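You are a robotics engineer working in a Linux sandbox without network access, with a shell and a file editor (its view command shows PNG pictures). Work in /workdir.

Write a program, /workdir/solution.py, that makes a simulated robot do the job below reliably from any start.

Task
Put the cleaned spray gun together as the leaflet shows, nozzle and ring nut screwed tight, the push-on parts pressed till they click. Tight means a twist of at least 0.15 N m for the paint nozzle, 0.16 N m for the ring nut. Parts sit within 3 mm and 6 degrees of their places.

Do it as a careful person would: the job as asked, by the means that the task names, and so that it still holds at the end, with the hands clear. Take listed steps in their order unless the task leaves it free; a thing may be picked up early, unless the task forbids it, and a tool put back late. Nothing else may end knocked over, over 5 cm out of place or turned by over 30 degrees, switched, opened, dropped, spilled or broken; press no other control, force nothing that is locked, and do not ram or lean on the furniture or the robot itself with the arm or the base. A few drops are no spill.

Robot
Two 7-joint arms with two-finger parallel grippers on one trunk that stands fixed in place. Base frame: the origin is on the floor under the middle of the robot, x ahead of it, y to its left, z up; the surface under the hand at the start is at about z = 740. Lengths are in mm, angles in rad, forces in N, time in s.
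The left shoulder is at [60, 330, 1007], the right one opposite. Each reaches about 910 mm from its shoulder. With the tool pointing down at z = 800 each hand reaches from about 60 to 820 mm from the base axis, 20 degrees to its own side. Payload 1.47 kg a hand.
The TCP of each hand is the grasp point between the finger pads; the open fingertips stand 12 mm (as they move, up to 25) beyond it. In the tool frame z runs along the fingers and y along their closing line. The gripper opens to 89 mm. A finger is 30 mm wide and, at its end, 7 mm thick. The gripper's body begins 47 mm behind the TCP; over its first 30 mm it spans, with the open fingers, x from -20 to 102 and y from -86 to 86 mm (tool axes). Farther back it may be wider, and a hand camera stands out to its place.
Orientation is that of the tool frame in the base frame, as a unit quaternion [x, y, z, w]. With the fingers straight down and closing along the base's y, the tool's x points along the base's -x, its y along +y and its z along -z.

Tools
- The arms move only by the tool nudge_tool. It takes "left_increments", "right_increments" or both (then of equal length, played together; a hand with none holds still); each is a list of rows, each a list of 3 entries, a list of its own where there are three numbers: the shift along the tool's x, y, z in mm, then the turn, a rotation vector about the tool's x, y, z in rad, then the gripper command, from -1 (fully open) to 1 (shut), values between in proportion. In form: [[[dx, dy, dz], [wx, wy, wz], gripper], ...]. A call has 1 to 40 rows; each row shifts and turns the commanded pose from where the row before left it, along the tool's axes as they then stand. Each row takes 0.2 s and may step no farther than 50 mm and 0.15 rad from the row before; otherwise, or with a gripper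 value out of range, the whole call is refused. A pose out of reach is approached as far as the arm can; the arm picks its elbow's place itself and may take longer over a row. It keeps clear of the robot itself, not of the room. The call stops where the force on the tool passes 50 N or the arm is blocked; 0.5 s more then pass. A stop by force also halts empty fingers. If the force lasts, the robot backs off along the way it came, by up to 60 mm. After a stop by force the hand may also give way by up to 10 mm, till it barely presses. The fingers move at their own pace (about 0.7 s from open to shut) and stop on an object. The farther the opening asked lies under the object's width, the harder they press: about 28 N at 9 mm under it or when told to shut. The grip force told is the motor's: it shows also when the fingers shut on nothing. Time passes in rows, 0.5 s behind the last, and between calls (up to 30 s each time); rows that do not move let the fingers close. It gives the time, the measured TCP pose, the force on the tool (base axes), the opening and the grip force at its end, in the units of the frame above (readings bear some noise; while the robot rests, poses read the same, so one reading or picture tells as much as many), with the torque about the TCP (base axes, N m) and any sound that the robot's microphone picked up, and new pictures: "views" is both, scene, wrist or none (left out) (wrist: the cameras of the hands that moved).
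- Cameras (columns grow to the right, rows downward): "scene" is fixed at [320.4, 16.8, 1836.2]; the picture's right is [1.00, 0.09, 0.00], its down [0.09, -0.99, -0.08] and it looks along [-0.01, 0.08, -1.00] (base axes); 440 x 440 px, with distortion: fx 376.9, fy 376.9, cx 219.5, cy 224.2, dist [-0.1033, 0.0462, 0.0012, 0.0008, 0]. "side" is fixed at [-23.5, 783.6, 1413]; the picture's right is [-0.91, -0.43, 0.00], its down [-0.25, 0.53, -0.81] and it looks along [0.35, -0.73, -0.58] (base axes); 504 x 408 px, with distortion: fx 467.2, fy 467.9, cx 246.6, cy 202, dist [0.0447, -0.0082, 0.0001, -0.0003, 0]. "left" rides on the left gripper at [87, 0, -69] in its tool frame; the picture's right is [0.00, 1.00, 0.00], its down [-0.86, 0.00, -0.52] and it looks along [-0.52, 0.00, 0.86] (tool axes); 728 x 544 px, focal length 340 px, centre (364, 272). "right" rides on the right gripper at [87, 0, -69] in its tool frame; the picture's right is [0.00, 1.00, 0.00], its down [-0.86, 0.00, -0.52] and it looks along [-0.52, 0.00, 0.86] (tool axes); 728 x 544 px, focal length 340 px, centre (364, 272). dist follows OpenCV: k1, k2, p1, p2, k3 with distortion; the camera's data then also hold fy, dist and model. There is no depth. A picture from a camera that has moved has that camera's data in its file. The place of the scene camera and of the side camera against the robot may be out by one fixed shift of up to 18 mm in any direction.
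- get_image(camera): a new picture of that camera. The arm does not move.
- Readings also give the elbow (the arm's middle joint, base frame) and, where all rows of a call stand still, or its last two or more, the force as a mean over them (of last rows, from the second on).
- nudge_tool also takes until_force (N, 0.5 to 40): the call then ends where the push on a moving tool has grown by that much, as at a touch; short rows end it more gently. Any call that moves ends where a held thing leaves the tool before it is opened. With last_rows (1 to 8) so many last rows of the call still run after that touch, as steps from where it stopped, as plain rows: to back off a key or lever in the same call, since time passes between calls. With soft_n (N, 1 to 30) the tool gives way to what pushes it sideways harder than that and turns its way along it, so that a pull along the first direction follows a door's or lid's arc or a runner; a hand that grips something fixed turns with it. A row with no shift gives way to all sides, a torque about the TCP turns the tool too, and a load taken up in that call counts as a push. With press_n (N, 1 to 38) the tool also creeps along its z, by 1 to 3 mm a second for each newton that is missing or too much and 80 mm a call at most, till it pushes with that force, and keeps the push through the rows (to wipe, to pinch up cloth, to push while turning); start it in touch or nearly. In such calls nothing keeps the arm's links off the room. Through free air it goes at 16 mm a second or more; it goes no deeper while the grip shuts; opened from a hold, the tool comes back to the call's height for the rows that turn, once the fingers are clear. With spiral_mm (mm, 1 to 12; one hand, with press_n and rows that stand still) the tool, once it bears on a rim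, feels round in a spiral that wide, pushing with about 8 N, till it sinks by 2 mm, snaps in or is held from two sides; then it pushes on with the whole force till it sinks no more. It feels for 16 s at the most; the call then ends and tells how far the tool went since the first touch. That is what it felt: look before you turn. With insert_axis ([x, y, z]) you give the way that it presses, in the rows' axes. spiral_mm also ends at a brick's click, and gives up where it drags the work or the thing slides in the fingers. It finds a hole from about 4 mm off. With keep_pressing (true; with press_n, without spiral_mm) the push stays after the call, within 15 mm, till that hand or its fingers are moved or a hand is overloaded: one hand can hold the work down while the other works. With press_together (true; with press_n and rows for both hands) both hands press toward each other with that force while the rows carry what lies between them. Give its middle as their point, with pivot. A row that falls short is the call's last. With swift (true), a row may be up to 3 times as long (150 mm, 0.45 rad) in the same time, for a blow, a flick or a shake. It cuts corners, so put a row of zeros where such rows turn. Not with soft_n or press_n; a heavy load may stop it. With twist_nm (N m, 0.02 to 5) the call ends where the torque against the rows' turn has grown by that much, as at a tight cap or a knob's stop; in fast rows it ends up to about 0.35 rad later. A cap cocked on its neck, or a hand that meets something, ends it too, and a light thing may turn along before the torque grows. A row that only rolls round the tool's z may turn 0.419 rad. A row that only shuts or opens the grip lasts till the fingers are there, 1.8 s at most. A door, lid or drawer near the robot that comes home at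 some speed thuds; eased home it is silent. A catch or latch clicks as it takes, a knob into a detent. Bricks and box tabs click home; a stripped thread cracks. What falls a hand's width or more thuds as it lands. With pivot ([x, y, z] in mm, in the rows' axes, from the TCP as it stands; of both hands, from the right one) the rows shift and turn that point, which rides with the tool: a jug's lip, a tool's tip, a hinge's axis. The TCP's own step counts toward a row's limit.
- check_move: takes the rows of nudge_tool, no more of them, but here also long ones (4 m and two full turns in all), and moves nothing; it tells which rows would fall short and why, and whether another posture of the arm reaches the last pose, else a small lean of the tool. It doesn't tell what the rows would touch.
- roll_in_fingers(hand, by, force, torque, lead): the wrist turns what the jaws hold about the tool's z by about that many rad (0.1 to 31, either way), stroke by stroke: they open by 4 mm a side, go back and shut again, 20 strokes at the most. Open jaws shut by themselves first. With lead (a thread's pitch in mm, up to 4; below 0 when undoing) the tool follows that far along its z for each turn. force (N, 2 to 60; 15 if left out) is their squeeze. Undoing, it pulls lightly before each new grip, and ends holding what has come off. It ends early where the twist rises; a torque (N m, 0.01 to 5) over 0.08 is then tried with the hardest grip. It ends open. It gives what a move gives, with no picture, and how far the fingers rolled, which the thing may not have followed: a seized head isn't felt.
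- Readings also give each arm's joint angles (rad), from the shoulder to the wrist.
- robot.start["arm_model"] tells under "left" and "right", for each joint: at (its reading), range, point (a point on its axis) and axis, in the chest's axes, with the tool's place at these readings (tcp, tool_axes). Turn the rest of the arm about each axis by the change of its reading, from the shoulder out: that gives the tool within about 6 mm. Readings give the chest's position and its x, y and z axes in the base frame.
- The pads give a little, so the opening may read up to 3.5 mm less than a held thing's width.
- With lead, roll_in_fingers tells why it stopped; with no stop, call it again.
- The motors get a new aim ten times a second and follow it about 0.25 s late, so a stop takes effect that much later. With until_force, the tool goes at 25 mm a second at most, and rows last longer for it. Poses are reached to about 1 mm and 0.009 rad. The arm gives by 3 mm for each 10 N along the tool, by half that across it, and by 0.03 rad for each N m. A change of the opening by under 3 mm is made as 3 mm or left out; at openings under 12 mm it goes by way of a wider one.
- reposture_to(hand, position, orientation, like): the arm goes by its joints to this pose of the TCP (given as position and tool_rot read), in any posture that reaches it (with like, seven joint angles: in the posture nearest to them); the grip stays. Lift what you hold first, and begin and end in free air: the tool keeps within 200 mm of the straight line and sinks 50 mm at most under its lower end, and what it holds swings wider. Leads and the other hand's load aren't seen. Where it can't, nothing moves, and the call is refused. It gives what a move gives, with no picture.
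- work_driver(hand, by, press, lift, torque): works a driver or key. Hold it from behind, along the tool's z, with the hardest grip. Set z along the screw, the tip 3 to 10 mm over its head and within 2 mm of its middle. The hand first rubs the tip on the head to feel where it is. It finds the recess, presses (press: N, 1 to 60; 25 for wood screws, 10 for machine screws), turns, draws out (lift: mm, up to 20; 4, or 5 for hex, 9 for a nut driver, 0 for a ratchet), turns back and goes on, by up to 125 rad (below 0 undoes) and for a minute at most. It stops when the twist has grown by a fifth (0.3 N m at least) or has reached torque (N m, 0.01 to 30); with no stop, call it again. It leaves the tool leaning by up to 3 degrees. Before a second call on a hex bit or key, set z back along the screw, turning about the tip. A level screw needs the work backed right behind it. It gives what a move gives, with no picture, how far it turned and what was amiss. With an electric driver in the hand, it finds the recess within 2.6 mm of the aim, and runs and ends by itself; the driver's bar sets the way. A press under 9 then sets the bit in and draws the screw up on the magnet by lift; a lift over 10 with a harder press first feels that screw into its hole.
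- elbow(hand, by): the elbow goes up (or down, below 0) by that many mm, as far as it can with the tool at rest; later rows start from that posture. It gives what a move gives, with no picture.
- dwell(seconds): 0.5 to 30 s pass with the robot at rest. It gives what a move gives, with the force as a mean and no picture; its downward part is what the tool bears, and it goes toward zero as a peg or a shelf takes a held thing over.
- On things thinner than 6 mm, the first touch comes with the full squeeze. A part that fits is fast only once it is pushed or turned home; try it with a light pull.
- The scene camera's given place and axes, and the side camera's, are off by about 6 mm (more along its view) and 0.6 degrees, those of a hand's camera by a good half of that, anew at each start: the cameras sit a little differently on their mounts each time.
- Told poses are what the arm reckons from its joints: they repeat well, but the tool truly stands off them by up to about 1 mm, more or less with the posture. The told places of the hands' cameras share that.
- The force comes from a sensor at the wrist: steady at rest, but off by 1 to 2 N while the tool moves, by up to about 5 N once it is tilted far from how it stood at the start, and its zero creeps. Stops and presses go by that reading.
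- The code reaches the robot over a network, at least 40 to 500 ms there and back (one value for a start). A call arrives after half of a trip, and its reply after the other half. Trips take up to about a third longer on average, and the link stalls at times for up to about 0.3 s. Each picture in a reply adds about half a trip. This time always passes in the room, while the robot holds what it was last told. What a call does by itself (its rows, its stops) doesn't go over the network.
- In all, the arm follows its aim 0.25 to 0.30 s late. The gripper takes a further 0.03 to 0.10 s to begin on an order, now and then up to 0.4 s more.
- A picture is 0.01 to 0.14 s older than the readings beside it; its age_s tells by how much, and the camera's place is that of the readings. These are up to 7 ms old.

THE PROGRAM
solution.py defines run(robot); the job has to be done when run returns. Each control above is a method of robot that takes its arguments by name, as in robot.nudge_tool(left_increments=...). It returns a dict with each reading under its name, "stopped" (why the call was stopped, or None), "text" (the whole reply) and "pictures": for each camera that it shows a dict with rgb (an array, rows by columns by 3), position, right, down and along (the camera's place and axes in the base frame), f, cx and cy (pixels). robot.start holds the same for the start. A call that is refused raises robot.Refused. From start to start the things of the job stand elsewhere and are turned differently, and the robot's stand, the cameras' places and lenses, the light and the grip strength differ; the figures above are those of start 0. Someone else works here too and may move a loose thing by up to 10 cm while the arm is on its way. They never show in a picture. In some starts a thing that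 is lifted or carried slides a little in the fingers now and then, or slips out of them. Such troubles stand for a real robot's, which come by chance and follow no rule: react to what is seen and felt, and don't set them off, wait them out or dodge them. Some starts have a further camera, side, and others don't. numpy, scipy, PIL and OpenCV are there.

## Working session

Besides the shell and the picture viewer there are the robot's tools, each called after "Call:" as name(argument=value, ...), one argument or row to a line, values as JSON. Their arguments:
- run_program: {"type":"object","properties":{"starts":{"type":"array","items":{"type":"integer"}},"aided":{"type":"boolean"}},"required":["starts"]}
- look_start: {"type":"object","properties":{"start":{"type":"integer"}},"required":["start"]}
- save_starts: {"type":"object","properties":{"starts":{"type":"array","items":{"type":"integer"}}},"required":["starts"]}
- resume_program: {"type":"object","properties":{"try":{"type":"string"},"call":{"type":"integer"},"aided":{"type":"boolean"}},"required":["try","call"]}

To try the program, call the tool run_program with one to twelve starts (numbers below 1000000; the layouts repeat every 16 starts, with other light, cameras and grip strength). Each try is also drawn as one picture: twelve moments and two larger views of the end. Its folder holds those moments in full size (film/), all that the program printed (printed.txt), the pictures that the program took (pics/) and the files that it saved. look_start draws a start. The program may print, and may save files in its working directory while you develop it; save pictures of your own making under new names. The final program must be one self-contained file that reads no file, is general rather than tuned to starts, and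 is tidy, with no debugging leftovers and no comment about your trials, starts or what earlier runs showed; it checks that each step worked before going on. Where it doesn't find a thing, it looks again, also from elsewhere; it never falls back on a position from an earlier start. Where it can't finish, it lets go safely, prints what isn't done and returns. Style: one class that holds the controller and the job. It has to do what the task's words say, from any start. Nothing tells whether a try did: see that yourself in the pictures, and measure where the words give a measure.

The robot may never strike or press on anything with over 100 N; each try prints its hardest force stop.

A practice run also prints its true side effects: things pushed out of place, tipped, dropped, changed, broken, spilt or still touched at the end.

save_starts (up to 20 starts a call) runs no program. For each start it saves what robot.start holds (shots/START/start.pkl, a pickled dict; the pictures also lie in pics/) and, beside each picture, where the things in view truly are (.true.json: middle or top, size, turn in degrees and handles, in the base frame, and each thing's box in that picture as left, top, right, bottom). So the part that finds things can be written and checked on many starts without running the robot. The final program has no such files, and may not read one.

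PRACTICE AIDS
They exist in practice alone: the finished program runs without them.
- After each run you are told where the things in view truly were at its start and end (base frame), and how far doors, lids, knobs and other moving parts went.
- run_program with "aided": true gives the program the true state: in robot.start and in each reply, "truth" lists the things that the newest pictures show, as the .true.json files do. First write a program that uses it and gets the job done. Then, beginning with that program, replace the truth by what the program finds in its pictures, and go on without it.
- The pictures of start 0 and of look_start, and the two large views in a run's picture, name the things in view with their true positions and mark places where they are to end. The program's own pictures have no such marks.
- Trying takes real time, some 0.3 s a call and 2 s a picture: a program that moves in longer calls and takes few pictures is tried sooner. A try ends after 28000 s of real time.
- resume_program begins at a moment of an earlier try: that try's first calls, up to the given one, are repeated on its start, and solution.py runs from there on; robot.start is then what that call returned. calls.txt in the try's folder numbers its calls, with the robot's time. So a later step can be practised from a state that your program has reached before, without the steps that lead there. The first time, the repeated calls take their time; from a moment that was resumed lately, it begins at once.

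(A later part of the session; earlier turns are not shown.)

Call:
run_program(
  starts=[120,121,122,123,124,125,126,127,128,129,130,131],
  aided=true,
)

```text
start 120: the program ran to its end; ended at 1353 s after 699 calls; force stops 0; side effects: none; picture: runs/083_start120/film.png
truly, at the start (base frame, mm): valve spring middle [419.0, -8.0, 758.0], turned 63.0 degrees; valve stem middle [355.0, -138.0, 766.0], turned 42.0 degrees; nozzle seal middle [325.0, 240.0, 757.0], turned -90.0 degrees; air baffle middle [587.0, -146.0, 746.0], turned -77.0 degrees; air cap middle [545.0, 60.0, 764.0], turned -161.0 degrees; air filter middle [484.0, 138.0, 767.0], turned 109.0 degrees; paint nozzle middle [412.0, -196.0, 751.0], turned -7.0 degrees; ring nut middle [343.0, 300.0, 758.0], turned -93.0 degrees; filter cover middle [302.0, -52.0, 750.0], turned 131.0 degrees; fan knob middle [442.0, 83.0, 754.0], turned -131.0 degrees; cup gasket middle [523.0, -317.0, 775.0], turned -180.0 degrees; suction tube middle [414.0, -310.0, 763.0], turned 0.0 degrees; tube strainer middle [331.0, -314.0, 764.0], turned 180.0 degrees; leaflet middle [756.0, -62.0, 873.0], turned -99.0 degrees; flow cup middle [510.0, 460.0, 781.0], turned -90.0 degrees
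truly, at the end (base frame, mm): valve spring middle [475.0, -40.0, 863.0], turned 23.0 degrees; valve stem middle [474.0, -40.0, 882.0], turned 29.0 degrees; nozzle seal middle [475.0, -40.0, 867.0], turned -133.0 degrees; air baffle middle [476.0, -39.0, 871.0], turned -76.0 degrees; air cap middle [475.0, -40.0, 898.0], turned 91.0 degrees; air filter middle [475.0, 21.0, 811.0], turned 95.0 degrees; paint nozzle middle [475.0, -40.0, 890.0], turned -99.0 degrees; ring nut middle [475.0, -40.0, 872.0], turned -145.0 degrees; filter cover middle [475.0, 20.0, 827.0], turned 146.0 degrees; fan knob middle [419.0, -40.0, 819.0], turned -130.0 degrees; cup gasket middle [475.0, -114.0, 840.0], turned -180.0 degrees; suction tube middle [475.0, -162.0, 840.0], turned 0.0 degrees; tube strainer middle [475.0, -214.0, 840.0], turned 179.0 degrees; bubble level middle [330.0, 460.0, 759.0], turned -90.0 degrees; paint sieve middle [410.0, 460.0, 762.0], turned -90.0 degrees; flow cup middle [510.0, 460.0, 781.0], turned -90.0 degrees
nozzle seal the hand was stopped on its way | The spray gun is put together. | END t=1353 real=1319

start 121: the program ran to its end; ended at 1159 s after 689 calls; force stops 0; side effects: none; picture: runs/083_start121/film.png
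truly, at the start (base frame, mm): valve spring middle [417.0, 201.0, 764.0], turned -35.0 degrees; valve stem middle [346.0, 454.0, 766.0], turned -158.0 degrees; nozzle seal middle [325.0, 340.0, 757.0], turned -90.0 degrees; air baffle middle [542.0, 62.0, 746.0], turned 50.0 degrees; air cap middle [637.0, 383.0, 761.0], turned 12.0 degrees; air filter middle [520.0, 240.0, 767.0], turned -146.0 degrees; paint nozzle middle [376.0, 11.0, 754.0], turned 36.0 degrees; ring nut middle [300.0, 154.0, 758.0], turned 66.0 degrees; filter cover middle [541.0, 372.0, 756.0], turned 30.0 degrees; fan knob middle [396.0, 111.0, 748.0], turned 83.0 degrees; cup gasket middle [523.0, -217.0, 775.0], turned -180.0 degrees; suction tube middle [414.0, -210.0, 763.0], turned 0.0 degrees; tube strainer middle [331.0, -214.0, 764.0], turned 180.0 degrees; leaflet middle [758.0, 27.0, 873.0], turned -80.0 degrees
truly, at the end (base frame, mm): valve spring middle [475.0, 61.0, 863.0], turned -55.0 degrees; valve stem middle [474.0, 61.0, 882.0], turned -179.0 degrees; nozzle seal middle [475.0, 60.0, 867.0], turned 112.0 degrees; air baffle middle [475.0, 59.0, 871.0], turned 18.0 degrees; air cap middle [475.0, 60.0, 898.0], turned -88.0 degrees; air filter middle [475.0, 120.0, 811.0], turned 169.0 degrees; paint nozzle middle [475.0, 60.0, 890.0], turned -15.0 degrees; ring nut middle [475.0, 60.0, 872.0], turned 107.0 degrees; filter cover middle [475.0, 120.0, 827.0], turned -30.0 degrees; fan knob middle [419.0, 60.0, 819.0], turned -22.0 degrees; cup gasket middle [475.0, -14.0, 840.0], turned -180.0 degrees; suction tube middle [475.0, -62.0, 840.0], turned 0.0 degrees; tube strainer middle [475.0, -114.0, 840.0], turned 178.0 degrees; bubble level middle [330.0, 560.0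, 759.0], turned -90.0 degrees; paint sieve middle [410.0, 560.0, 762.0], turned -90.0 degrees; flow cup middle [510.0, 560.0, 781.0], turned -90.0 degrees
air filter something has been moved | nozzle seal it doesn't sit in its place | The spray gun is put together. | END t=1159 real=1288

start 122: the program ran to its end; ended at 948 s after 483 calls; force stops 0; side effects: none; picture: runs/083_start122/film.png
truly, at the start (base frame, mm): valve spring middle [298.0, -62.0, 758.0], turned 77.0 degrees; valve stem middle [426.0, 537.0, 766.0], turned 46.0 degrees; nozzle seal middle [275.0, 390.0, 757.0], turned -90.0 degrees; air baffle middle [222.0, 110.0, 746.0], turned -76.0 degrees; air cap middle [317.0, 494.0, 761.0], turned -125.0 degrees; air filter middle [307.0, 342.0, 767.0], turned 2.0 degrees; paint nozzle middle [350.0, 292.0, 760.0], turned 103.0 degrees; ring nut middle [292.0, 31.0, 754.0], turned 86.0 degrees; filter cover middle [475.0, 288.0, 756.0], turned 96.0 degrees; fan knob middle [492.0, 435.0, 753.0], turned 99.0 degrees; cup gasket middle [473.0, -167.0, 775.0], turned -180.0 degrees; suction tube middle [364.0, -160.0, 763.0], turned 0.0 degrees; tube strainer middle [281.0, -164.0, 764.0], turned 180.0 degrees; leaflet middle [671.0, 86.0, 873.0], turned -90.0 degrees; flow cup middle [460.0, 610.0, 781.0], turned -90.0 degrees; paint sieve middle [360.0, 610.0, 762.0], turned -90.0 degrees
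truly, at the end (base frame, mm): valve spring middle [509.0, 333.0, 752.0], turned 136.0 degrees; valve stem middle [426.0, 537.0, 766.0], turned 46.0 degrees; nozzle seal middle [275.0, 390.0, 757.0], turned -90.0 degrees; air baffle middle [222.0, 110.0, 746.0], turned -76.0 degrees; air cap middle [317.0, 494.0, 761.0], turned -125.0 degrees; air filter middle [425.0, 170.0, 811.0], turned -57.0 degrees; paint nozzle middle [350.0, 292.0, 760.0], turned 103.0 degrees; ring nut middle [292.0, 31.0, 754.0], turned 86.0 degrees; filter cover middle [425.0, 170.0, 827.0], turned 40.0 degrees; fan knob middle [369.0, 110.0, 819.0], turned 8.0 degrees; cup gasket middle [473.0, -167.0, 775.0], turned -180.0 degrees; suction tube middle [364.0, -160.0, 763.0], turned 0.0 degrees; tube strainer middle [281.0, -164.0, 764.0], turned 180.0 degrees; flow cup middle [460.0, 610.0, 781.0], turned -90.0 degrees; paint sieve middle [360.0, 610.0, 762.0], turned -90.0 degrees; bubble level middle [280.0, 610.0, 759.0], turned -90.0 degrees
valve spring the hand was stopped on its way | valve spring something has been moved | valve spring it isn't to be found | Stopped (valve spring: it isn't to be found). Not done: valve spring, valve stem, nozzle s | END t=948 real=1333

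start 123: the program ran to its end; ended at 1252 s after 613 calls; force stops 0; side effects: none; picture: runs/083_start123/film.png
truly, at the start (base frame, mm): valve spring middle [358.0, -43.0, 758.0], turned -110.0 degrees; valve stem middle [319.0, 127.0, 766.0], turned 50.0 degrees; nozzle seal middle [325.0, 390.0, 757.0], turned -90.0 degrees; air baffle middle [314.0, 490.0, 746.0], turned -53.0 degrees; air cap middle [391.0, 68.0, 761.0], turned 166.0 degrees; air filter middle [281.0, 148.0, 761.0], turned -4.0 degrees; paint nozzle middle [289.0, -16.0, 754.0], turned 30.0 degrees; ring nut middle [590.0, 93.0, 754.0], turned -82.0 degrees; filter cover middle [322.0, 76.0, 750.0], turned -165.0 degrees; fan knob middle [690.0, 357.0, 748.0], turned 43.0 degrees; cup gasket middle [523.0, -167.0, 775.0], turned 180.0 degrees; suction tube middle [414.0, -160.0, 763.0], turned 0.0 degrees; tube strainer middle [331.0, -164.0, 764.0], turned 180.0 degrees; bubble level middle [330.0, 610.0, 759.0], turned -90.0 degrees; stopwatch middle [330.0, 755.0, 749.0], turned -102.0 degrees; paint sieve middle [410.0, 610.0, 762.0], turned -90.0 degrees
truly, at the end (base frame, mm): valve spring middle [475.0, 110.0, 863.0], turned -100.0 degrees; valve stem middle [475.0, 110.0, 882.0], turned 86.0 degrees; nozzle seal middle [474.0, 110.0, 867.0], turned -127.0 degrees; air baffle middle [475.0, 110.0, 871.0], turned -112.0 degrees; air cap middle [476.0, 110.0, 898.0], turned -90.0 degrees; air filter middle [475.0, 170.0, 811.0], turned -6.0 degrees; paint nozzle middle [475.0, 110.0, 890.0], turned 30.0 degrees; ring nut middle [475.0, 110.0, 872.0], turned -86.0 degrees; filter cover middle [475.0, 170.0, 827.0], turned 176.0 degrees; fan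 knob middle [419.0, 110.0, 819.0], turned 26.0 degrees; cup gasket middle [475.0, 35.0, 840.0], turned 0.0 degrees; suction tube middle [475.0, -12.0, 840.0], turned 0.0 degrees; tube strainer middle [475.0, -64.0, 840.0], turned 179.0 degrees; paint sieve middle [410.0, 610.0, 762.0], turned -90.0 degrees; bubble level middle [330.0, 610.0, 759.0], turned -90.0 degrees; flow cup middle [510.0, 610.0, 781.0], turned -90.0 degrees
The spray gun is put together. | END t=1252 real=1231

start 124: the program ran to its end; ended at 1147 s after 585 calls; force stops 0; side effects: none; picture: runs/083_start124/film.png
truly, at the start (base frame, mm): valve spring middle [412.0, -32.0, 758.0], turned 69.0 degrees; valve stem middle [435.0, 62.0, 766.0], turned -165.0 degrees; nozzle seal middle [375.0, 290.0, 757.0], turned -90.0 degrees; air baffle middle [361.0, 43.0, 746.0], turned -71.0 degrees; air cap middle [325.0, 202.0, 764.0], turned -145.0 degrees; air filter middle [598.0, 267.0, 767.0], turned 152.0 degrees; paint nozzle middle [504.0, 226.0, 760.0], turned 10.0 degrees; ring nut middle [439.0, 391.0, 754.0], turned -2.0 degrees; filter cover middle [593.0, 51.0, 750.0], turned -95.0 degrees; fan knob middle [540.0, 335.0, 753.0], turned 152.0 degrees; cup gasket middle [573.0, -267.0, 775.0], turned -180.0 degrees; suction tube middle [464.0, -260.0, 763.0], turned 0.0 degrees; tube strainer middle [381.0, -264.0, 764.0], turned 180.0 degrees; bubble level middle [380.0, 510.0, 759.0], turned -90.0 degrees; paint sieve middle [460.0, 510.0, 762.0], turned -90.0 degrees
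truly, at the end (base frame, mm): valve spring middle [525.0, 10.0, 863.0], turned 45.0 degrees; valve stem middle [526.0, 10.0, 882.0], turned -136.0 degrees; nozzle seal middle [524.0, 11.0, 867.0], turned -126.0 degrees; air baffle middle [525.0, 10.0, 871.0], turned -54.0 degrees; air cap middle [525.0, 10.0, 898.0], turned -90.0 degrees; air filter middle [525.0, 70.0, 811.0], turned 103.0 degrees; paint nozzle middle [525.0, 10.0, 890.0], turned 28.0 degrees; ring nut middle [525.0, 10.0, 872.0], turned -41.0 degrees; filter cover middle [525.0, 70.0, 827.0], turned 160.0 degrees; fan knob middle [469.0, 10.0, 819.0], turned 57.0 degrees; cup gasket middle [525.0, -64.0, 840.0], turned -180.0 degrees; suction tube middle [525.0, -112.0, 840.0], turned 0.0 degrees; tube strainer middle [525.0, -164.0, 840.0], turned 178.0 degrees; bubble level middle [380.0, 510.0, 759.0], turned -90.0 degrees; paint sieve middle [460.0, 510.0, 762.0], turned -90.0 degrees; flow cup middle [560.0, 510.0, 781.0], turned -90.0 degrees
air filter something has been moved | The spray gun is put together. | END t=1146 real=1184

start 125: the program ran to its end; ended at 1144 s after 662 calls; force stops 0; side effects: none; picture: runs/083_start125/film.png
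truly, at the start (base frame, mm): valve spring middle [394.0, 66.0, 758.0], turned -105.0 degrees; valve stem middle [462.0, 69.0, 766.0], turned 151.0 degrees; nozzle seal middle [375.0, 290.0, 757.0], turned -90.0 degrees; air baffle middle [573.0, 206.0, 752.0], turned -97.0 degrees; air cap middle [590.0, 320.0, 767.0], turned 75.0 degrees; air filter middle [356.0, 62.0, 761.0], turned 177.0 degrees; paint nozzle middle [602.0, 29.0, 754.0], turned 14.0 degrees; ring nut middle [364.0, 409.0, 754.0], turned -154.0 degrees; filter cover middle [549.0, 407.0, 750.0], turned 77.0 degrees; fan knob middle [772.0, 231.0, 748.0], turned -132.0 degrees; cup gasket middle [573.0, -267.0, 775.0], turned -180.0 degrees; suction tube middle [464.0, -260.0, 763.0], turned 0.0 degrees; tube strainer middle [381.0, -264.0, 764.0], turned 180.0 degrees
truly, at the end (base frame, mm): valve spring middle [525.0, 10.0, 863.0], turned -100.0 degrees; valve stem middle [525.0, 9.0, 882.0], turned 166.0 degrees; nozzle seal middle [524.0, 10.0, 867.0], turned -99.0 degrees; air baffle middle [525.0, 10.0, 871.0], turned -112.0 degrees; air cap middle [525.0, 10.0, 898.0], turned 88.0 degrees; air filter middle [525.0, 70.0, 811.0], turned 145.0 degrees; paint nozzle middle [525.0, 10.0, 890.0], turned 141.0 degrees; ring nut middle [525.0, 10.0, 872.0], turned 172.0 degrees; filter cover middle [525.0, 70.0, 827.0], turned -58.0 degrees; fan knob middle [469.0, 10.0, 819.0], turned -42.0 degrees; cup gasket middle [525.0, -64.0, 840.0], turned -180.0 degrees; suction tube middle [525.0, -112.0, 840.0], turned 0.0 degrees; tube strainer middle [525.0, -164.0, 840.0], turned 178.0 degrees; bubble level middle [380.0, 510.0, 759.0], turned -90.0 degrees; paint sieve middle [460.0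, 510.0, 762.0], turned -90.0 degrees; flow cup middle [560.0, 510.0, 781.0], turned -90.0 degrees
nozzle seal it doesn't sit in its place | The spray gun is put together. | END t=1144 real=1248

start 126: the program ran to its end; ended at 1154 s after 686 calls; force stops 0; side effects: none; picture: runs/083_start126/film.png
truly, at the start (base frame, mm): valve spring middle [282.0, 26.0, 758.0], turned -120.0 degrees; valve stem middle [430.0, 430.0, 766.0], turned -132.0 degrees; nozzle seal middle [325.0, 340.0, 757.0], turned -90.0 degrees; air baffle middle [325.0, 172.0, 751.0], turned -90.0 degrees; air cap middle [474.0, 252.0, 767.0], turned 39.0 degrees; air filter middle [409.0, 110.0, 761.0], turned 37.0 degrees; paint nozzle middle [556.0, -24.0, 754.0], turned -107.0 degrees; ring nut middle [390.0, -71.0, 754.0], turned -81.0 degrees; filter cover middle [511.0, 407.0, 750.0], turned 107.0 degrees; fan knob middle [699.0, 367.0, 748.0], turned -89.0 degrees; cup gasket middle [523.0, -217.0, 775.0], turned -180.0 degrees; suction tube middle [414.0, -210.0, 763.0], turned 0.0 degrees; tube strainer middle [331.0, -214.0, 764.0], turned 180.0 degrees; leaflet middle [744.0, 37.0, 873.0], turned -94.0 degrees; flow cup middle [510.0, 560.0, 781.0], turned -90.0 degrees; paint sieve middle [410.0, 560.0, 762.0], turned -90.0 degrees
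truly, at the end (base frame, mm): valve spring middle [475.0, 60.0, 863.0], turned -98.0 degrees; valve stem middle [476.0, 60.0, 882.0], turned -148.0 degrees; nozzle seal middle [475.0, 60.0, 867.0], turned -120.0 degrees; air baffle middle [475.0, 60.0, 871.0], turned -57.0 degrees; air cap middle [476.0, 60.0, 898.0], turned 92.0 degrees; air filter middle [475.0, 120.0, 811.0], turned -56.0 degrees; paint nozzle middle [475.0, 60.0, 890.0], turned -107.0 degrees; ring nut middle [475.0, 60.0, 872.0], turned -102.0 degrees; filter cover middle [475.0, 120.0, 827.0], turned 92.0 degrees; fan knob middle [419.0, 60.0, 819.0], turned -120.0 degrees; cup gasket middle [475.0, -14.0, 840.0], turned -180.0 degrees; suction tube middle [475.0, -62.0, 840.0], turned 1.0 degrees; tube strainer middle [475.0, -114.0, 840.0], turned 178.0 degrees; paint sieve middle [410.0, 560.0, 762.0], turned -90.0 degrees; bubble level middle [330.0, 560.0, 759.0], turned -90.0 degrees; flow cup middle [510.0, 560.0, 781.0], turned -90.0 degrees
fan knob something has been moved | The spray gun is put together. | END t=1154 real=1243

start 127: the program ran to its end; ended at 975 s after 553 calls; force stops 0; side effects: none; picture: runs/083_start127/film.png
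truly, at the start (base frame, mm): valve spring middle [639.0, 154.0, 758.0], turned 144.0 degrees; valve stem middle [443.0, 259.0, 772.0], turned -7.0 degrees; nozzle seal middle [375.0, 390.0, 757.0], turned -90.0 degrees; air baffle middle [607.0, 290.0, 752.0], turned -87.0 degrees; air cap middle [340.0, 133.0, 761.0], turned 147.0 degrees; air filter middle [418.0, 312.0, 767.0], turned 172.0 degrees; paint nozzle middle [536.0, 366.0, 760.0], turned 129.0 degrees; ring nut middle [430.0, 24.0, 754.0], turned 120.0 degrees; filter cover middle [476.0, 497.0, 750.0], turned 6.0 degrees; fan knob middle [605.0, -42.0, 748.0], turned -40.0 degrees; cup gasket middle [573.0, -167.0, 775.0], turned -180.0 degrees; suction tube middle [464.0, -160.0, 763.0], turned 0.0 degrees; tube strainer middle [381.0, -164.0, 764.0], turned 180.0 degrees; leaflet middle [801.0, 77.0, 873.0], turned -80.0 degrees
truly, at the end (base frame, mm): valve spring middle [525.0, 110.0, 863.0], turned 130.0 degrees; valve stem middle [526.0, 110.0, 882.0], turned -7.0 degrees; nozzle seal middle [525.0, 111.0, 867.0], turned -161.0 degrees; air baffle middle [525.0, 110.0, 871.0], turned -132.0 degrees; air cap middle [525.0, 110.0, 898.0], turned 91.0 degrees; air filter middle [525.0, 170.0, 811.0], turned 123.0 degrees; paint nozzle middle [525.0, 110.0, 890.0], turned -11.0 degrees; ring nut middle [525.0, 110.0, 872.0], turned -146.0 degrees; filter cover middle [525.0, 170.0, 827.0], turned -69.0 degrees; fan knob middle [469.0, 110.0, 819.0], turned -36.0 degrees; cup gasket middle [525.0, 36.0, 840.0], turned -180.0 degrees; suction tube middle [525.0, -12.0, 840.0], turned 0.0 degrees; tube strainer middle [525.0, -64.0, 840.0], turned 179.0 degrees; bubble level middle [380.0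, 610.0, 759.0], turned -90.0 degrees; paint sieve middle [460.0, 610.0, 762.0], turned -90.0 degrees; flow cup middle [560.0, 610.0, 781.0], turned -90.0 degrees
The spray gun is put together. | END t=975 real=1091

start 128: the program ran to its end; ended at 1027 s after 578 calls; force stops 0; side effects: none; picture: runs/083_start128/film.png
truly, at the start (base frame, mm): valve spring middle [444.0, 301.0, 764.0], turned 54.0 degrees; valve stem middle [375.0, 466.0, 766.0], turned -78.0 degrees; nozzle seal middle [275.0, 340.0, 757.0], turned -90.0 degrees; air baffle middle [651.0, 241.0, 746.0], turned 82.0 degrees; air cap middle [312.0, 114.0, 761.0], turned 6.0 degrees; air filter middle [223.0, 258.0, 761.0], turned 179.0 degrees; paint nozzle middle [212.0, 66.0, 754.0], turned -100.0 degrees; ring nut middle [474.0, 201.0, 760.0], turned -40.0 degrees; filter cover middle [351.0, 188.0, 756.0], turned 57.0 degrees; fan knob middle [498.0, 116.0, 748.0], turned 22.0 degrees; cup gasket middle [473.0, -217.0, 775.0], turned 180.0 degrees; suction tube middle [364.0, -210.0, 763.0], turned 0.0 degrees; tube strainer middle [281.0, -214.0, 764.0], turned 180.0 degrees; leaflet middle [711.0, -35.0, 873.0], turned -83.0 degrees; flow cup middle [460.0, 560.0, 781.0], turned -90.0 degrees; paint sieve middle [360.0, 560.0, 762.0], turned -90.0 degrees
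truly, at the end (base frame, mm): valve spring middle [425.0, 60.0, 863.0], turned 31.0 degrees; valve stem middle [426.0, 60.0, 882.0], turned -137.0 degrees; nozzle seal middle [425.0, 61.0, 867.0], turned -94.0 degrees; air baffle middle [424.0, 60.0, 871.0], turned -51.0 degrees; air cap middle [425.0, 60.0, 898.0], turned 89.0 degrees; air filter middle [425.0, 119.0, 811.0], turned 179.0 degrees; paint nozzle middle [425.0, 60.0, 890.0], turned -154.0 degrees; ring nut middle [425.0, 60.0, 872.0], turned -60.0 degrees; filter cover middle [425.0, 120.0, 827.0], turned 13.0 degrees; fan knob middle [369.0, 60.0, 819.0], turned 22.0 degrees; cup gasket middle [425.0, -15.0, 840.0], turned 180.0 degrees; suction tube middle [425.0, -62.0, 840.0], turned 0.0 degrees; tube strainer middle [425.0, -114.0, 840.0], turned 178.0 degrees; flow cup middle [460.0, 560.0, 781.0], turned -90.0 degrees; paint sieve middle [360.0, 560.0, 762.0], turned -90.0 degrees; bubble level middle [280.0, 560.0, 759.0], turned -90.0 degrees
The spray gun is put together. | END t=1027 real=1104

start 129: the program ran to its end; ended at 1288 s after 723 calls; force stops 0; side effects: none; picture: runs/083_start129/film.png
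truly, at the start (base frame, mm): valve spring middle [595.0, 234.0, 764.0], turned -30.0 degrees; valve stem middle [660.0, 14.0, 766.0], turned 148.0 degrees; nozzle seal middle [375.0, 290.0, 757.0], turned -90.0 degrees; air baffle middle [445.0, -49.0, 746.0], turned 46.0 degrees; air cap middle [361.0, 407.0, 761.0], turned -173.0 degrees; air filter middle [548.0, 212.0, 767.0], turned 101.0 degrees; paint nozzle middle [567.0, -153.0, 751.0], turned 104.0 degrees; ring nut middle [411.0, -143.0, 754.0], turned -165.0 degrees; filter cover middle [427.0, 59.0, 750.0], turned 19.0 degrees; fan knob middle [310.0, 213.0, 748.0], turned 143.0 degrees; cup gasket middle [573.0, -267.0, 775.0], turned -180.0 degrees; suction tube middle [464.0, -260.0, 763.0], turned 0.0 degrees; tube strainer middle [381.0, -264.0, 764.0], turned 180.0 degrees; bubble level middle [380.0, 510.0, 759.0], turned -90.0 degrees; paint sieve middle [460.0, 510.0, 762.0], turned -90.0 degrees; flow cup middle [560.0, 510.0, 781.0], turned -90.0 degrees
truly, at the end (base frame, mm): valve spring middle [525.0, 10.0, 863.0], turned -50.0 degrees; valve stem middle [524.0, 10.0, 882.0], turned 148.0 degrees; nozzle seal middle [526.0, 11.0, 867.0], turned -125.0 degrees; air baffle middle [526.0, 10.0, 871.0], turned 150.0 degrees; air cap middle [526.0, 10.0, 898.0], turned 90.0 degrees; air filter middle [525.0, 71.0, 811.0], turned 60.0 degrees; paint nozzle middle [525.0, 10.0, 890.0], turned 45.0 degrees; ring nut middle [525.0, 10.0, 872.0], turned -140.0 degrees; filter cover middle [525.0, 70.0, 827.0], turned 19.0 degrees; fan knob middle [469.0, 10.0, 819.0], turned 143.0 degrees; cup gasket middle [525.0, -64.0, 840.0], turned -180.0 degrees; suction tube middle [525.0, -112.0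, 840.0], turned 0.0 degrees; tube strainer middle [525.0, -164.0, 840.0], turned 179.0 degrees; bubble level middle [380.0, 510.0, 759.0], turned -90.0 degrees; paint sieve middle [460.0, 510.0, 762.0], turned -90.0 degrees; flow cup middle [560.0, 510.0, 781.0], turned -90.0 degrees
paint nozzle it isn't in the fingers | air baffle it doesn't sit in its place | air cap something has been moved | The spray gun is put together. | END t=1288 real=1335

start 130: the program ran to its end; ended at 1153 s after 645 calls; force stops 0; side effects: none; picture: runs/083_start130/film.png
truly, at the start (base frame, mm): valve spring middle [291.0, 503.0, 758.0], turned 127.0 degrees; valve stem middle [368.0, 521.0, 766.0], turned -156.0 degrees; nozzle seal middle [275.0, 440.0, 757.0], turned -90.0 degrees; air baffle middle [433.0, 331.0, 752.0], turned 30.0 degrees; air cap middle [228.0, 292.0, 765.0], turned -99.0 degrees; air filter middle [483.0, 227.0, 761.0], turned -6.0 degrees; paint nozzle middle [557.0, 232.0, 754.0], turned 166.0 degrees; ring nut middle [515.0, 141.0, 754.0], turned 62.0 degrees; filter cover middle [259.0, 116.0, 750.0], turned 126.0 degrees; fan knob middle [512.0, 25.0, 748.0], turned 36.0 degrees; cup gasket middle [473.0, -117.0, 775.0], turned -180.0 degrees; suction tube middle [364.0, -110.0, 763.0], turned 0.0 degrees; tube strainer middle [281.0, -114.0, 764.0], turned 180.0 degrees; flow cup middle [460.0, 660.0, 781.0], turned -90.0 degrees; paint sieve middle [360.0, 660.0, 762.0], turned -90.0 degrees; bubble level middle [280.0, 660.0, 759.0], turned -90.0 degrees
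truly, at the end (base frame, mm): valve spring middle [425.0, 161.0, 863.0], turned 70.0 degrees; valve stem middle [425.0, 160.0, 883.0], turned 160.0 degrees; nozzle seal middle [425.0, 161.0, 867.0], turned -143.0 degrees; air baffle middle [425.0, 160.0, 871.0], turned 0.0 degrees; air cap middle [425.0, 160.0, 898.0], turned -90.0 degrees; air filter middle [425.0, 221.0, 811.0], turned -64.0 degrees; paint nozzle middle [425.0, 160.0, 890.0], turned -4.0 degrees; ring nut middle [425.0, 160.0, 872.0], turned 51.0 degrees; filter cover middle [425.0, 220.0, 827.0], turned 111.0 degrees; fan knob middle [369.0, 160.0, 819.0], turned 36.0 degrees; cup gasket middle [425.0, 86.0, 840.0], turned -180.0 degrees; suction tube middle [425.0, 38.0, 840.0], turned 0.0 degrees; tube strainer middle [425.0, -14.0, 840.0], turned 178.0 degrees; flow cup middle [460.0, 660.0, 781.0], turned -90.0 degrees; paint sieve middle [360.0, 660.0, 762.0], turned -90.0 degrees; bubble level middle [280.0, 660.0, 759.0], turned -90.0 degrees
The spray gun is put together. | END t=1153 real=1156

start 131: the program ran to its end; ended at 1070 s after 631 calls; force stops 0; side effects: none; picture: runs/083_start131/film.png
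truly, at the start (base frame, mm): valve spring middle [473.0, 211.0, 764.0], turned 81.0 degrees; valve stem middle [476.0, 99.0, 772.0], turned 140.0 degrees; nozzle seal middle [325.0, 240.0, 757.0], turned -90.0 degrees; air baffle middle [362.0, 13.0, 746.0], turned -118.0 degrees; air cap middle [646.0, 278.0, 761.0], turned 146.0 degrees; air filter middle [561.0, 201.0, 767.0], turned 96.0 degrees; paint nozzle middle [514.0, 323.0, 754.0], turned 43.0 degrees; ring nut middle [420.0, 153.0, 760.0], turned -85.0 degrees; filter cover middle [331.0, 357.0, 750.0], turned 12.0 degrees; fan knob middle [534.0, -13.0, 748.0], turned 62.0 degrees; cup gasket middle [523.0, -317.0, 775.0], turned -180.0 degrees; suction tube middle [414.0, -310.0, 763.0], turned 0.0 degrees; tube strainer middle [331.0, -314.0, 764.0], turned 180.0 degrees
truly, at the end (base frame, mm): valve spring middle [475.0, -40.0, 863.0], turned 73.0 degrees; valve stem middle [475.0, -41.0, 882.0], turned 154.0 degrees; nozzle seal middle [475.0, -40.0, 867.0], turned -106.0 degrees; air baffle middle [475.0, -39.0, 871.0], turned -178.0 degrees; air cap middle [476.0, -40.0, 898.0], turned 90.0 degrees; paint nozzle middle [475.0, -40.0, 890.0], turned 26.0 degrees; ring nut middle [475.0, -40.0, 872.0], turned -95.0 degrees; filter cover middle [475.0, 20.0, 827.0], turned -53.0 degrees; fan knob middle [419.0, -40.0, 819.0], turned -162.0 degrees; cup gasket middle [475.0, -114.0, 840.0], turned 180.0 degrees; suction tube middle [475.0, -162.0, 840.0], turned 0.0 degrees; tube strainer middle [475.0, -214.0, 840.0], turned 180.0 degrees; bubble level middle [330.0, 460.0, 759.0], turned -90.0 degrees; paint sieve middle [410.0, 460.0, 762.0], turned -90.0 degrees; flow cup middle [510.0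, 460.0, 781.0], turned -90.0 degrees; stopwatch middle [330.0, 605.0, 749.0], turned -102.0 degrees
The spray gun is put together. | END t=1070 real=1213
```

```bash
cd /workdir && ./chk 083 && ./s 083 122 spring 80
```

```text
083_start120 snaps 5 tight 2 thuds 1 setbacks 1 slid 5 ['END t=1353 real=1319']
083_start121 snaps 5 tight 2 thuds 0 setbacks 2 slid 6 ['END t=1159 real=1288']
083_start122 snaps 2 tight 0 thuds 1 setbacks 5 slid 3 ['END t=948 real=1333']
083_start123 snaps 5 tight 2 thuds 0 setbacks 0 slid 7 ['END t=1252 real=1231']
083_start124 snaps 5 tight 2 thuds 0 setbacks 1 slid 5 ['END t=1146 real=1184']
083_start125 snaps 5 tight 2 thuds 0 setbacks 1 slid 6 ['END t=1144 real=1248']
083_start126 snaps 5 tight 2 thuds 0 setbacks 1 slid 5 ['END t=1154 real=1243']
083_start127 snaps 5 tight 2 thuds 0 setbacks 0 slid 1 ['END t=975 real=1091']
083_start128 snaps 5 tight 2 thuds 0 setbacks 0 slid 4 ['END t=1027 real=1104']
083_start129 snaps 5 tight 2 thuds 0 setbacks 3 slid 7 ['END t=1288 real=1335']
083_start130 snaps 5 tight 2 thuds 0 setbacks 0 slid 2 ['END t=1153 real=1156']
083_start131 snaps 5 tight 2 thuds 0 setbacks 0 slid 6 ['END t=1070 real=1213']
 plan left direct True lean 0 az -60
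064 CMP located err [ 0.95 -1.15 0.57] tilt est 0.0 true 0.0
066 SETBACK the hand was stopped on its way
073 c 0.60 [ -93.71 -122.04 6.35] [-0.85 -0.53 -0.02]
073 c 0.49 [125.97 190.51 18.46] [-0. 0. 1.]
073 c 0.99 [-133.14 -79.81 14.26] [0. 0. 1.]
073 plan left direct False lean 1 az -148
076 watch 0.20
076 CMP located err [ 0.34 -1.51 1.48] tilt est 87.6 true 90.0
082 c 0.49 [ 39.97 181.25 12.33] [ 0.71 0.7 -0.02]
082 c 0.48 [ 40.03 181.11 12.47] [ 0.7 0.71 -0.02]
082 plan left direct False lean 46 az -135
085 watch 0.03
085 SETBACK something has been moved
119 perch 0.47 [ -4.86 0.81 120.94] [0.37 0.01 0.93]
119 SETBACK it isn't to be found
153 perch 0.46 [ -4.76 0.05 120.58] [0.35 0.05 0.93]
153 SETBACK it isn't to be found
187 SETBACK it isn't to be found
```

```bash
cd /workdir && awk '/^=====/{on=($0 ~ "spring")} on' runs/083_start122/log.txt | head -70 | cut -c1-220; cat tmp/rp.py
```

```text
===== valve spring t=280 real=646
CHECKPOINT spring 185 281.4
  plan valve spring left direct True lean 0 az -60 held [ 0.    0.   48.94] [ 0. -0. -1.] 1.1s
move left True [235.25 -62.82 990.55] [0.12 0.33 0.51] [-0.9  0.   0.3]   
grip left 88.8 88.5 0.0 [-0.8  0.1  0.3]
look left my/062_overlook_spring bias [ 0.47 -1.16  0.02]
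   watch tube strainer 0.42
   watch air baffle 0.51
   watch ring nut 0.65
   watch valve spring 0.64
grip left 22.6 22.8 0.1 [-0.8 -0.2  0.2]
move left True [298.6  -62.82 849.72] [-0.24 -0.34 -0.39] [-0.8 -0.1  0.3]   
look left my/063_approach_spring bias [ 0.91 -1.07  0.21]
   watch tube strainer 0.42
   watch valve spring 0.37
move left True [299.03 -63.12 814.71] [ 0.78 -0.25  0.99] [-0.8 -0.2  0.6]   
look left my/064_approach_spring bias [ 0.39 -1.02 -0.44]
   watch tube strainer 0.42
   watch valve spring 0.41
move left True [298.96 -63.15 789.71] [ 0.34 -0.37 -0.45] [-1.1  0.   0.5] {'until_force': 3}  
  CMP located valve spring err [ 0.95 -1.15  0.57] tilt est 0.0 true 0.0
grip left 9.6 12.9 15.5 [-0.8 -0.1  0.5]
grip left 0 12.9 27.9 [-0.7 -0.1  0.5]
look left my/065_close_on_spring bias [ 0.54 -1.06  0.5 ]
  CMP gripped w=12.9 s0=0.33 valve spring err [ 0.28 -0.43  0.57] tilt est 0.2 true 0.0
move left True [299.74 -63.36 857.5 ] [-0.4  0.4  0.5] [-0.7 -0.1  0.2] {'until_force': 20}  
look left my/066_take_spring bias [ 0.14 -1.3   0.16]
   track stayed 0.22 score 0.31
  SLID [ 0.13 -0.03  1.13] 0.0 deg
  CMP held w=12.9 s0=0.33 valve spring err [ 0.59 -1.45 -0.4 ] tilt est 0.1 true 0.0
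   >> nudge_tool heard: thud | stopped in row 10 (left hand): the held thing left the tool; the commanded pose is now the measured one
move left False [426.15 108.32 942.63] [ 1.09 -0.42 -0.37] [-0.6 -0.2  0.4]  stopped in row 10 (left hand): the held thing left the tool; the commanded pose is now the measured one [0.152, -0.12, 0.377, 2.239, 0.059, 1.0
SETBACK valve spring the hand was stopped on its way
look left my/067_regroup_spring bias [ 0.56 -0.94  0.17]
grip left 21.6 22.0 0.0 [-0.6 -0.3  0.3]
move left True [427.63 108.47 972.27] [-0.37  0.39  0.6 ] [-0.7 -0.2  0.3]   
move left True [425.48 108.75 948.38] [ 0.18  0.61 -0.11] [-0.8 -0.2  0.6]   
grip left 88.8 88.9 0.0 [-0.8 -0.1  0.5]
look left my/068_check_seat_spring bias [ 0.49 -1.09  0.22]
  TRUE seat miss [ -94.48 -120.75 -117.57] tilt 90 yaw -58.0
  seat valve spring score -0.10 height 0.7 tilt 0.7 [0.6  0.59] yaw -0.0
move left True [425.91 108.98 955.77] [0.18 0.23 0.64] [-0.6 -0.1  0.5]   
grip left 88.8 88.9 0.0 [-0.5  0.   0.5]
look left my/069_views_round_spring bias [ 0.53 -1.04 -0.15]
move left True [425.91 108.98 955.77] [-0.08 -0.52  0.08] [-0.8 -0.2  0.5]   
grip left 88.8 88.9 0.0 [-0.8 -0.1  0.4]
look left my/070_views_round_spring bias [ 0.51 -1.07  0.03]
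  TRUE seat miss [ -94.48 -120.75 -117.57] tilt 90 yaw -58.0
  seat valve spring score -0.10 height 2.0 tilt 1.2 [ 0.89 -0.21] yaw 0.0
  SEARCH ['valve spring']
move left True [321.36 188.87 963.49] [-0.25  0.06 -0.66] [-0.6 -0.2  0.4]   
look left my/071_overlook_spring bias [ 0.48 -1.34  0.15]
   watch paint nozzle 0.29
move left True [467.75 108.87 955.83] [ 0.02 -0.61  0.42] [-1.   0.   0.3]   
look left my/072_overlook_spring bias [ 0.57 -1.    0.04]
move left True [321.36  28.87 963.49] [ 0.01 -0.47 -0.95] [-0.7 -0.1  0.5]   
look left my/073_overlook_spring bias [ 0.65 -1.17  0.51]
   watch ring nut 0.62
   candidate valve spring 0.25 [105.59  92.84  17.8 ] [ 0. -0.  1.]
   candidate valve spring 0.60 [ -93.71 -122.04    6.35] [-0.85 -0.53 -0.02]
   candidate valve spring 0.49 [125.97 190.51  18.46] [-0.  0.  1.]
   candidate valve spring 0.35 [26.15 94.19 10.2 ] [-1.   -0.01  0.09]
   candidate valve spring 0.24 [-38.14  74.53  21.16] [0.13 0.99 0.01]
   candidate valve spring 0.23 [ -39.26 -118.28   32.8 ] [-0. -0.  1.]
   candidate valve spring 0.07 [-41.19 230.04  23.8 ] [-0. -0.  1.]
   candidate valve spring 0.22 [ 20.42 -37.54  21.1 ] [ 0.23 -0.97  0.01]
   candidate valve spring 0.36 [124.35 194.75  18.74] [-0.12 -0.21  0.97]
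   candidate valve spring 0.35 [26.17 94.16 10.43] [-0.99 -0.01  0.11]
   candidate valve spring 0.24 [-39.22  82.07   7.66] [0.01 1.   0.05]
   candidate ring nut 0.99 [-133.14  -79.81   14.26] [0. 0. 1.]
# offline replay of a run's own pictures, with the calibration of a dev run on the same start
import sys,pickle,time,glob,json
exec(compile(''.join(open(f).read() for f in sorted(glob.glob('/workdir/src/[a-y]_*.py'))),'src','exec'))
np.set_printoptions(suppress=True,precision=2,linewidth=170)
class Fake:
    start=pickle.load(open('/workdir/shots/0/start.pkl','rb'))
class Off(Assembler):
    def take_over(s,h): s.hand=h
    def reachable(s,h,w): return True
def load(ck):
    j=Off(Fake()); j.__dict__.update(pickle.load(open(ck,'rb'))); return j
def pic(j,run,n,width=OPEN):
    f=glob.glob(f'/workdir/runs/{run}/pics/{n:03d}_*.png')[0]; h=f.split('_')[-1][:-4]
    p=json.load(open(f[:-4]+'.json')); p['rgb']=cv2.imread(f)[:,:,::-1]
    v=make_view(p,j.offset[h],j.camera[h],j.correction[h],width); v['tints']=tints(v,j.grey[h]); return v
def draw(views,shapes,centre,size=70,zoom=4,out='/workdir/tmp/o.png',cover=()):
    ims=[]
    for v in views:
        c=np.int32(project(v,np.array(centre))[0]); o=np.clip(c-size,0,np.array([728,544])-2*size)
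        im=cv2.resize(np.uint8(v['rgb'][o[1]:o[1]+2*size,o[0]:o[0]+2*size,::-1]),None,fx=zoom,fy=zoom,interpolation=cv2.INTER_CUBIC)
        for s,col in zip(shapes,[(255,0,255),(0,255,255),(0,0,255),(255,255,0)]):
            for p in outline(v,s,cover,1.5)[1]: cv2.circle(im,tuple(np.int32((p-o+0.5)*zoom)),1,col,-1)
        ims.append(im)
    while len(ims)%3 and len(ims)>3: ims.append(0*ims[0])
    cv2.imwrite(out,np.vstack([np.hstack(ims[i:i+3]) for i in range(0,len(ims),3)]))
def show(j,name,pose,tag=''): print(tag,name,middle_of(name,pose)-j.gun[:3,3],pose[:3,2])
def dev(run,n):
    f=glob.glob(f'/workdir/runs/{run}/my/{n:03d}*.pkl')[0]; d=pickle.load(open(f,'rb')); p=d['pic']; p['rgb']=cv2.imread(f[:-4]+'.png')[:,:,::-1]
    v=make_view(p,d['offset'],d['camera'],d['correction'],d['width']); v['tints']=tints(v,d['grey']); v['d']=d; return v
```

```bash
cd /workdir && awk '/^=====/{on=($0 ~ "spring")} on' runs/083_start122/log.txt | sed -n 70,215p | grep -v "^move\|^grip" | cut -c1-170
```

```text
   candidate ring nut 0.99 [-133.14  -79.81   14.26] [0. 0. 1.]
  plan valve spring left direct False lean 1 az -148 held [-20.     0.    21.44] [ 1. -0. -0.] 5.8s
look left my/074_overlook_spring bias [ 0.5  -1.26  0.1 ]
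   watch tube strainer 0.47
   watch suction tube 0.73
   watch air baffle 0.55
   watch valve spring 0.27
   watch ring nut 0.58
look left my/075_approach_spring bias [ 0.43 -1.03 -0.41]
   watch valve spring 0.27
   watch ring nut 0.48
look left my/076_approach_spring bias [ 0.79 -1.08 -0.22]
   watch valve spring 0.20
   watch ring nut 0.46
  CMP located valve spring err [ 0.34 -1.51  1.48] tilt est 87.6 true 90.0
look left my/077_close_on_spring bias [ 0.51 -0.96  0.06]
  CMP gripped w=11.9 s0=0.44 valve spring err [ 0.73 -0.83  1.47] tilt est 87.5 true 90.0
look left my/078_take_spring bias [ 0.5  -1.07  0.05]
   track stayed 0.40 score 0.41
  CMP held w=11.9 s0=0.44 valve spring err [ 0.73 -1.06  1.05] tilt est 87.5 true 90.0
look left my/079_lay_down_spring bias [ 0.42 -1.15  0.11]
   track stayed 0.31 score 0.38
  SLID [ 0.34 -0.53  0.02] 2.0 deg
  CMP held w=11.9 s0=0.44 valve spring err [ 1.03 -1.15  1.44] tilt est 88.0 true 88.0
   >> nudge_tool stopped in row 19 (left hand): the force on the tool changed by as much as was asked; the commanded pose now lies on the row's line, as far along as the 
  SEARCH ['valve spring']
look left my/080_overlook_spring bias [ 0.44 -1.02  0.14]
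   watch nozzle seal 0.66
   watch paint nozzle 0.29
   watch valve stem 0.39
look left my/081_overlook_spring bias [ 0.57 -1.53  0.17]
   watch paint nozzle 0.33
look left my/082_overlook_spring bias [ 0.82 -1.02  0.06]
   watch paint nozzle 0.29
   candidate valve spring 0.49 [ 39.97 181.25  12.33] [ 0.71  0.7  -0.02]
   candidate valve spring 0.48 [ 40.03 181.11  12.47] [ 0.7   0.71 -0.02]
   candidate valve spring 0.30 [37.02 83.09 22.11] [-0.02 -0.98  0.19]
   candidate valve spring 0.12 [-179.81   91.53    6.27] [ 0.14  0.99 -0.02]
   candidate valve spring 0.22 [-222.4    32.91    6.07] [-0.01  1.   -0.  ]
   candidate valve spring 0.07 [-118.19   11.46   17.8 ] [0. 0. 1.]
   candidate valve spring 0.09 [ 96.28 161.69  23.8 ] [0. 0. 1.]
   candidate valve spring 0.28 [-138.49  276.66   32.8 ] [ 0. -0.  1.]
   candidate valve spring 0.07 [-43.81 217.92  24.73] [ 0.04 -0.24  0.97]
   candidate valve spring 0.30 [37.02 83.09 22.11] [-0.02 -0.98  0.19]
   candidate valve spring 0.20 [-219.51   28.25   10.11] [0.16 0.96 0.23]
   candidate valve spring 0.25 [-137.77  280.91   32.8 ] [0. 0. 1.]
  plan valve spring left direct False lean 46 az -135 held [ 5.73  0.   38.67] [-0.71 -0.   -0.71] 7.2s
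look left my/083_overlook_spring bias [ 0.86 -1.36  0.1 ]
   watch paint nozzle 0.33
   watch valve spring 0.28
look left my/084_approach_spring bias [ 0.31 -1.57 -0.04]
   watch paint nozzle 0.35
   watch valve spring 0.34
look left my/085_approach_spring bias [ 0.66 -1.53  0.03]
   watch paint nozzle 0.39
   watch valve spring 0.03
SETBACK valve spring something has been moved
look left my/086_regroup_spring bias [ 1.34 -2.26 -0.07]
  SEARCH ['valve spring']
look left my/087_overlook_spring bias [ 0.38 -0.8   0.09]
   watch nozzle seal 0.66
   watch paint nozzle 0.29
   watch valve stem 0.45
look left my/088_overlook_spring bias [ 0.57 -1.03  0.19]
   watch paint nozzle 0.35
look left my/089_overlook_spring bias [ 0.62 -0.96  0.11]
   watch paint nozzle 0.29
   candidate valve spring 0.01 [ 53.92 170.53  12.36] [ 0.7   0.71 -0.  ]
   candidate valve spring 0.41 [ 84.09 222.37  12.21] [0.69 0.72 0.02]
   candidate valve spring 0.30 [36.93 82.86 21.73] [ 0.01  1.   -0.07]
   candidate valve spring 0.30 [37.02 82.28 21.3 ] [ 0.    1.   -0.04]
   candidate valve spring 0.16 [-176.24   96.17    6.1 ] [0.03 1.   0.  ]
   candidate valve spring 0.23 [37.24 32.08 21.42] [-0.    1.   -0.04]
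   candidate valve spring 0.09 [ 99.08 162.72  23.8 ] [ 0. -0.  1.]
   candidate valve spring 0.20 [37.31 -3.07 21.81] [ 0.01  1.   -0.07]
   candidate valve spring 0.07 [-118.23   11.46   17.8 ] [-0. -0.  1.]
   candidate valve spring 0.30 [36.93 82.86 21.73] [ 0.01  1.   -0.07]
   candidate valve spring 0.30 [37.01 82.25 21.3 ] [ 0.    1.   -0.04]
   candidate valve spring 0.23 [37.24 32.08 21.42] [-0.    1.   -0.04]
look left my/090_overlook_spring bias [ 0.46 -1.22  0.2 ]
   watch valve stem 0.46
look left my/091_overlook_spring bias [ 0.41 -1.07  0.07]
   watch nozzle seal 0.65
   watch air cap 0.59
look left my/092_overlook_spring bias [ 0.75 -1.11 -0.31]
look left my/093_overlook_spring bias [ 0.14 -1.17  0.28]
   watch nozzle seal 0.65
   watch air cap 0.57
look left my/094_overlook_spring bias [ 0.75 -1.23  0.43]
look left my/095_overlook_spring bias [ 0.66 -0.79 -0.04]
   watch nozzle seal 0.65
   watch air baffle 0.52
   watch ring nut 0.67
look left my/096_overlook_spring bias [ 0.7  -1.02 -0.18]
look left my/097_overlook_spring bias [ 0.43 -1.05  0.17]
   watch tube strainer 0.47
   watch air baffle 0.56
   watch ring nut 0.50
look right my/098_overlook_spring bias [ 2.04 -1.26  0.72]
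   watch cup gasket 0.67
   watch suction tube 0.74
look right my/099_overlook_spring bias [ 1.59 -1.31 -0.06]
   watch tube strainer 0.47
   watch ring nut 0.63
   candidate valve spring 0.01 [ 53.91 185.91  13.18] [0.69 0.72 0.06]
   candidate valve spring 0.37 [ 83.53 224.13  12.44] [0.86 0.52 0.03]
   candidate valve spring 0.00 [ 225.82 -397.54   17.8 ] [0. 0. 1.]
   candidate valve spring 0.17 [105.95  85.66  17.8 ] [0. 0. 1.]
   candidate valve spring 0.24 [126.82 206.61  17.8 ] [0. 0. 1.]
   candidate valve spring 0.37 [-227.73    6.54    6.07] [-0.03  1.   -0.01]
```

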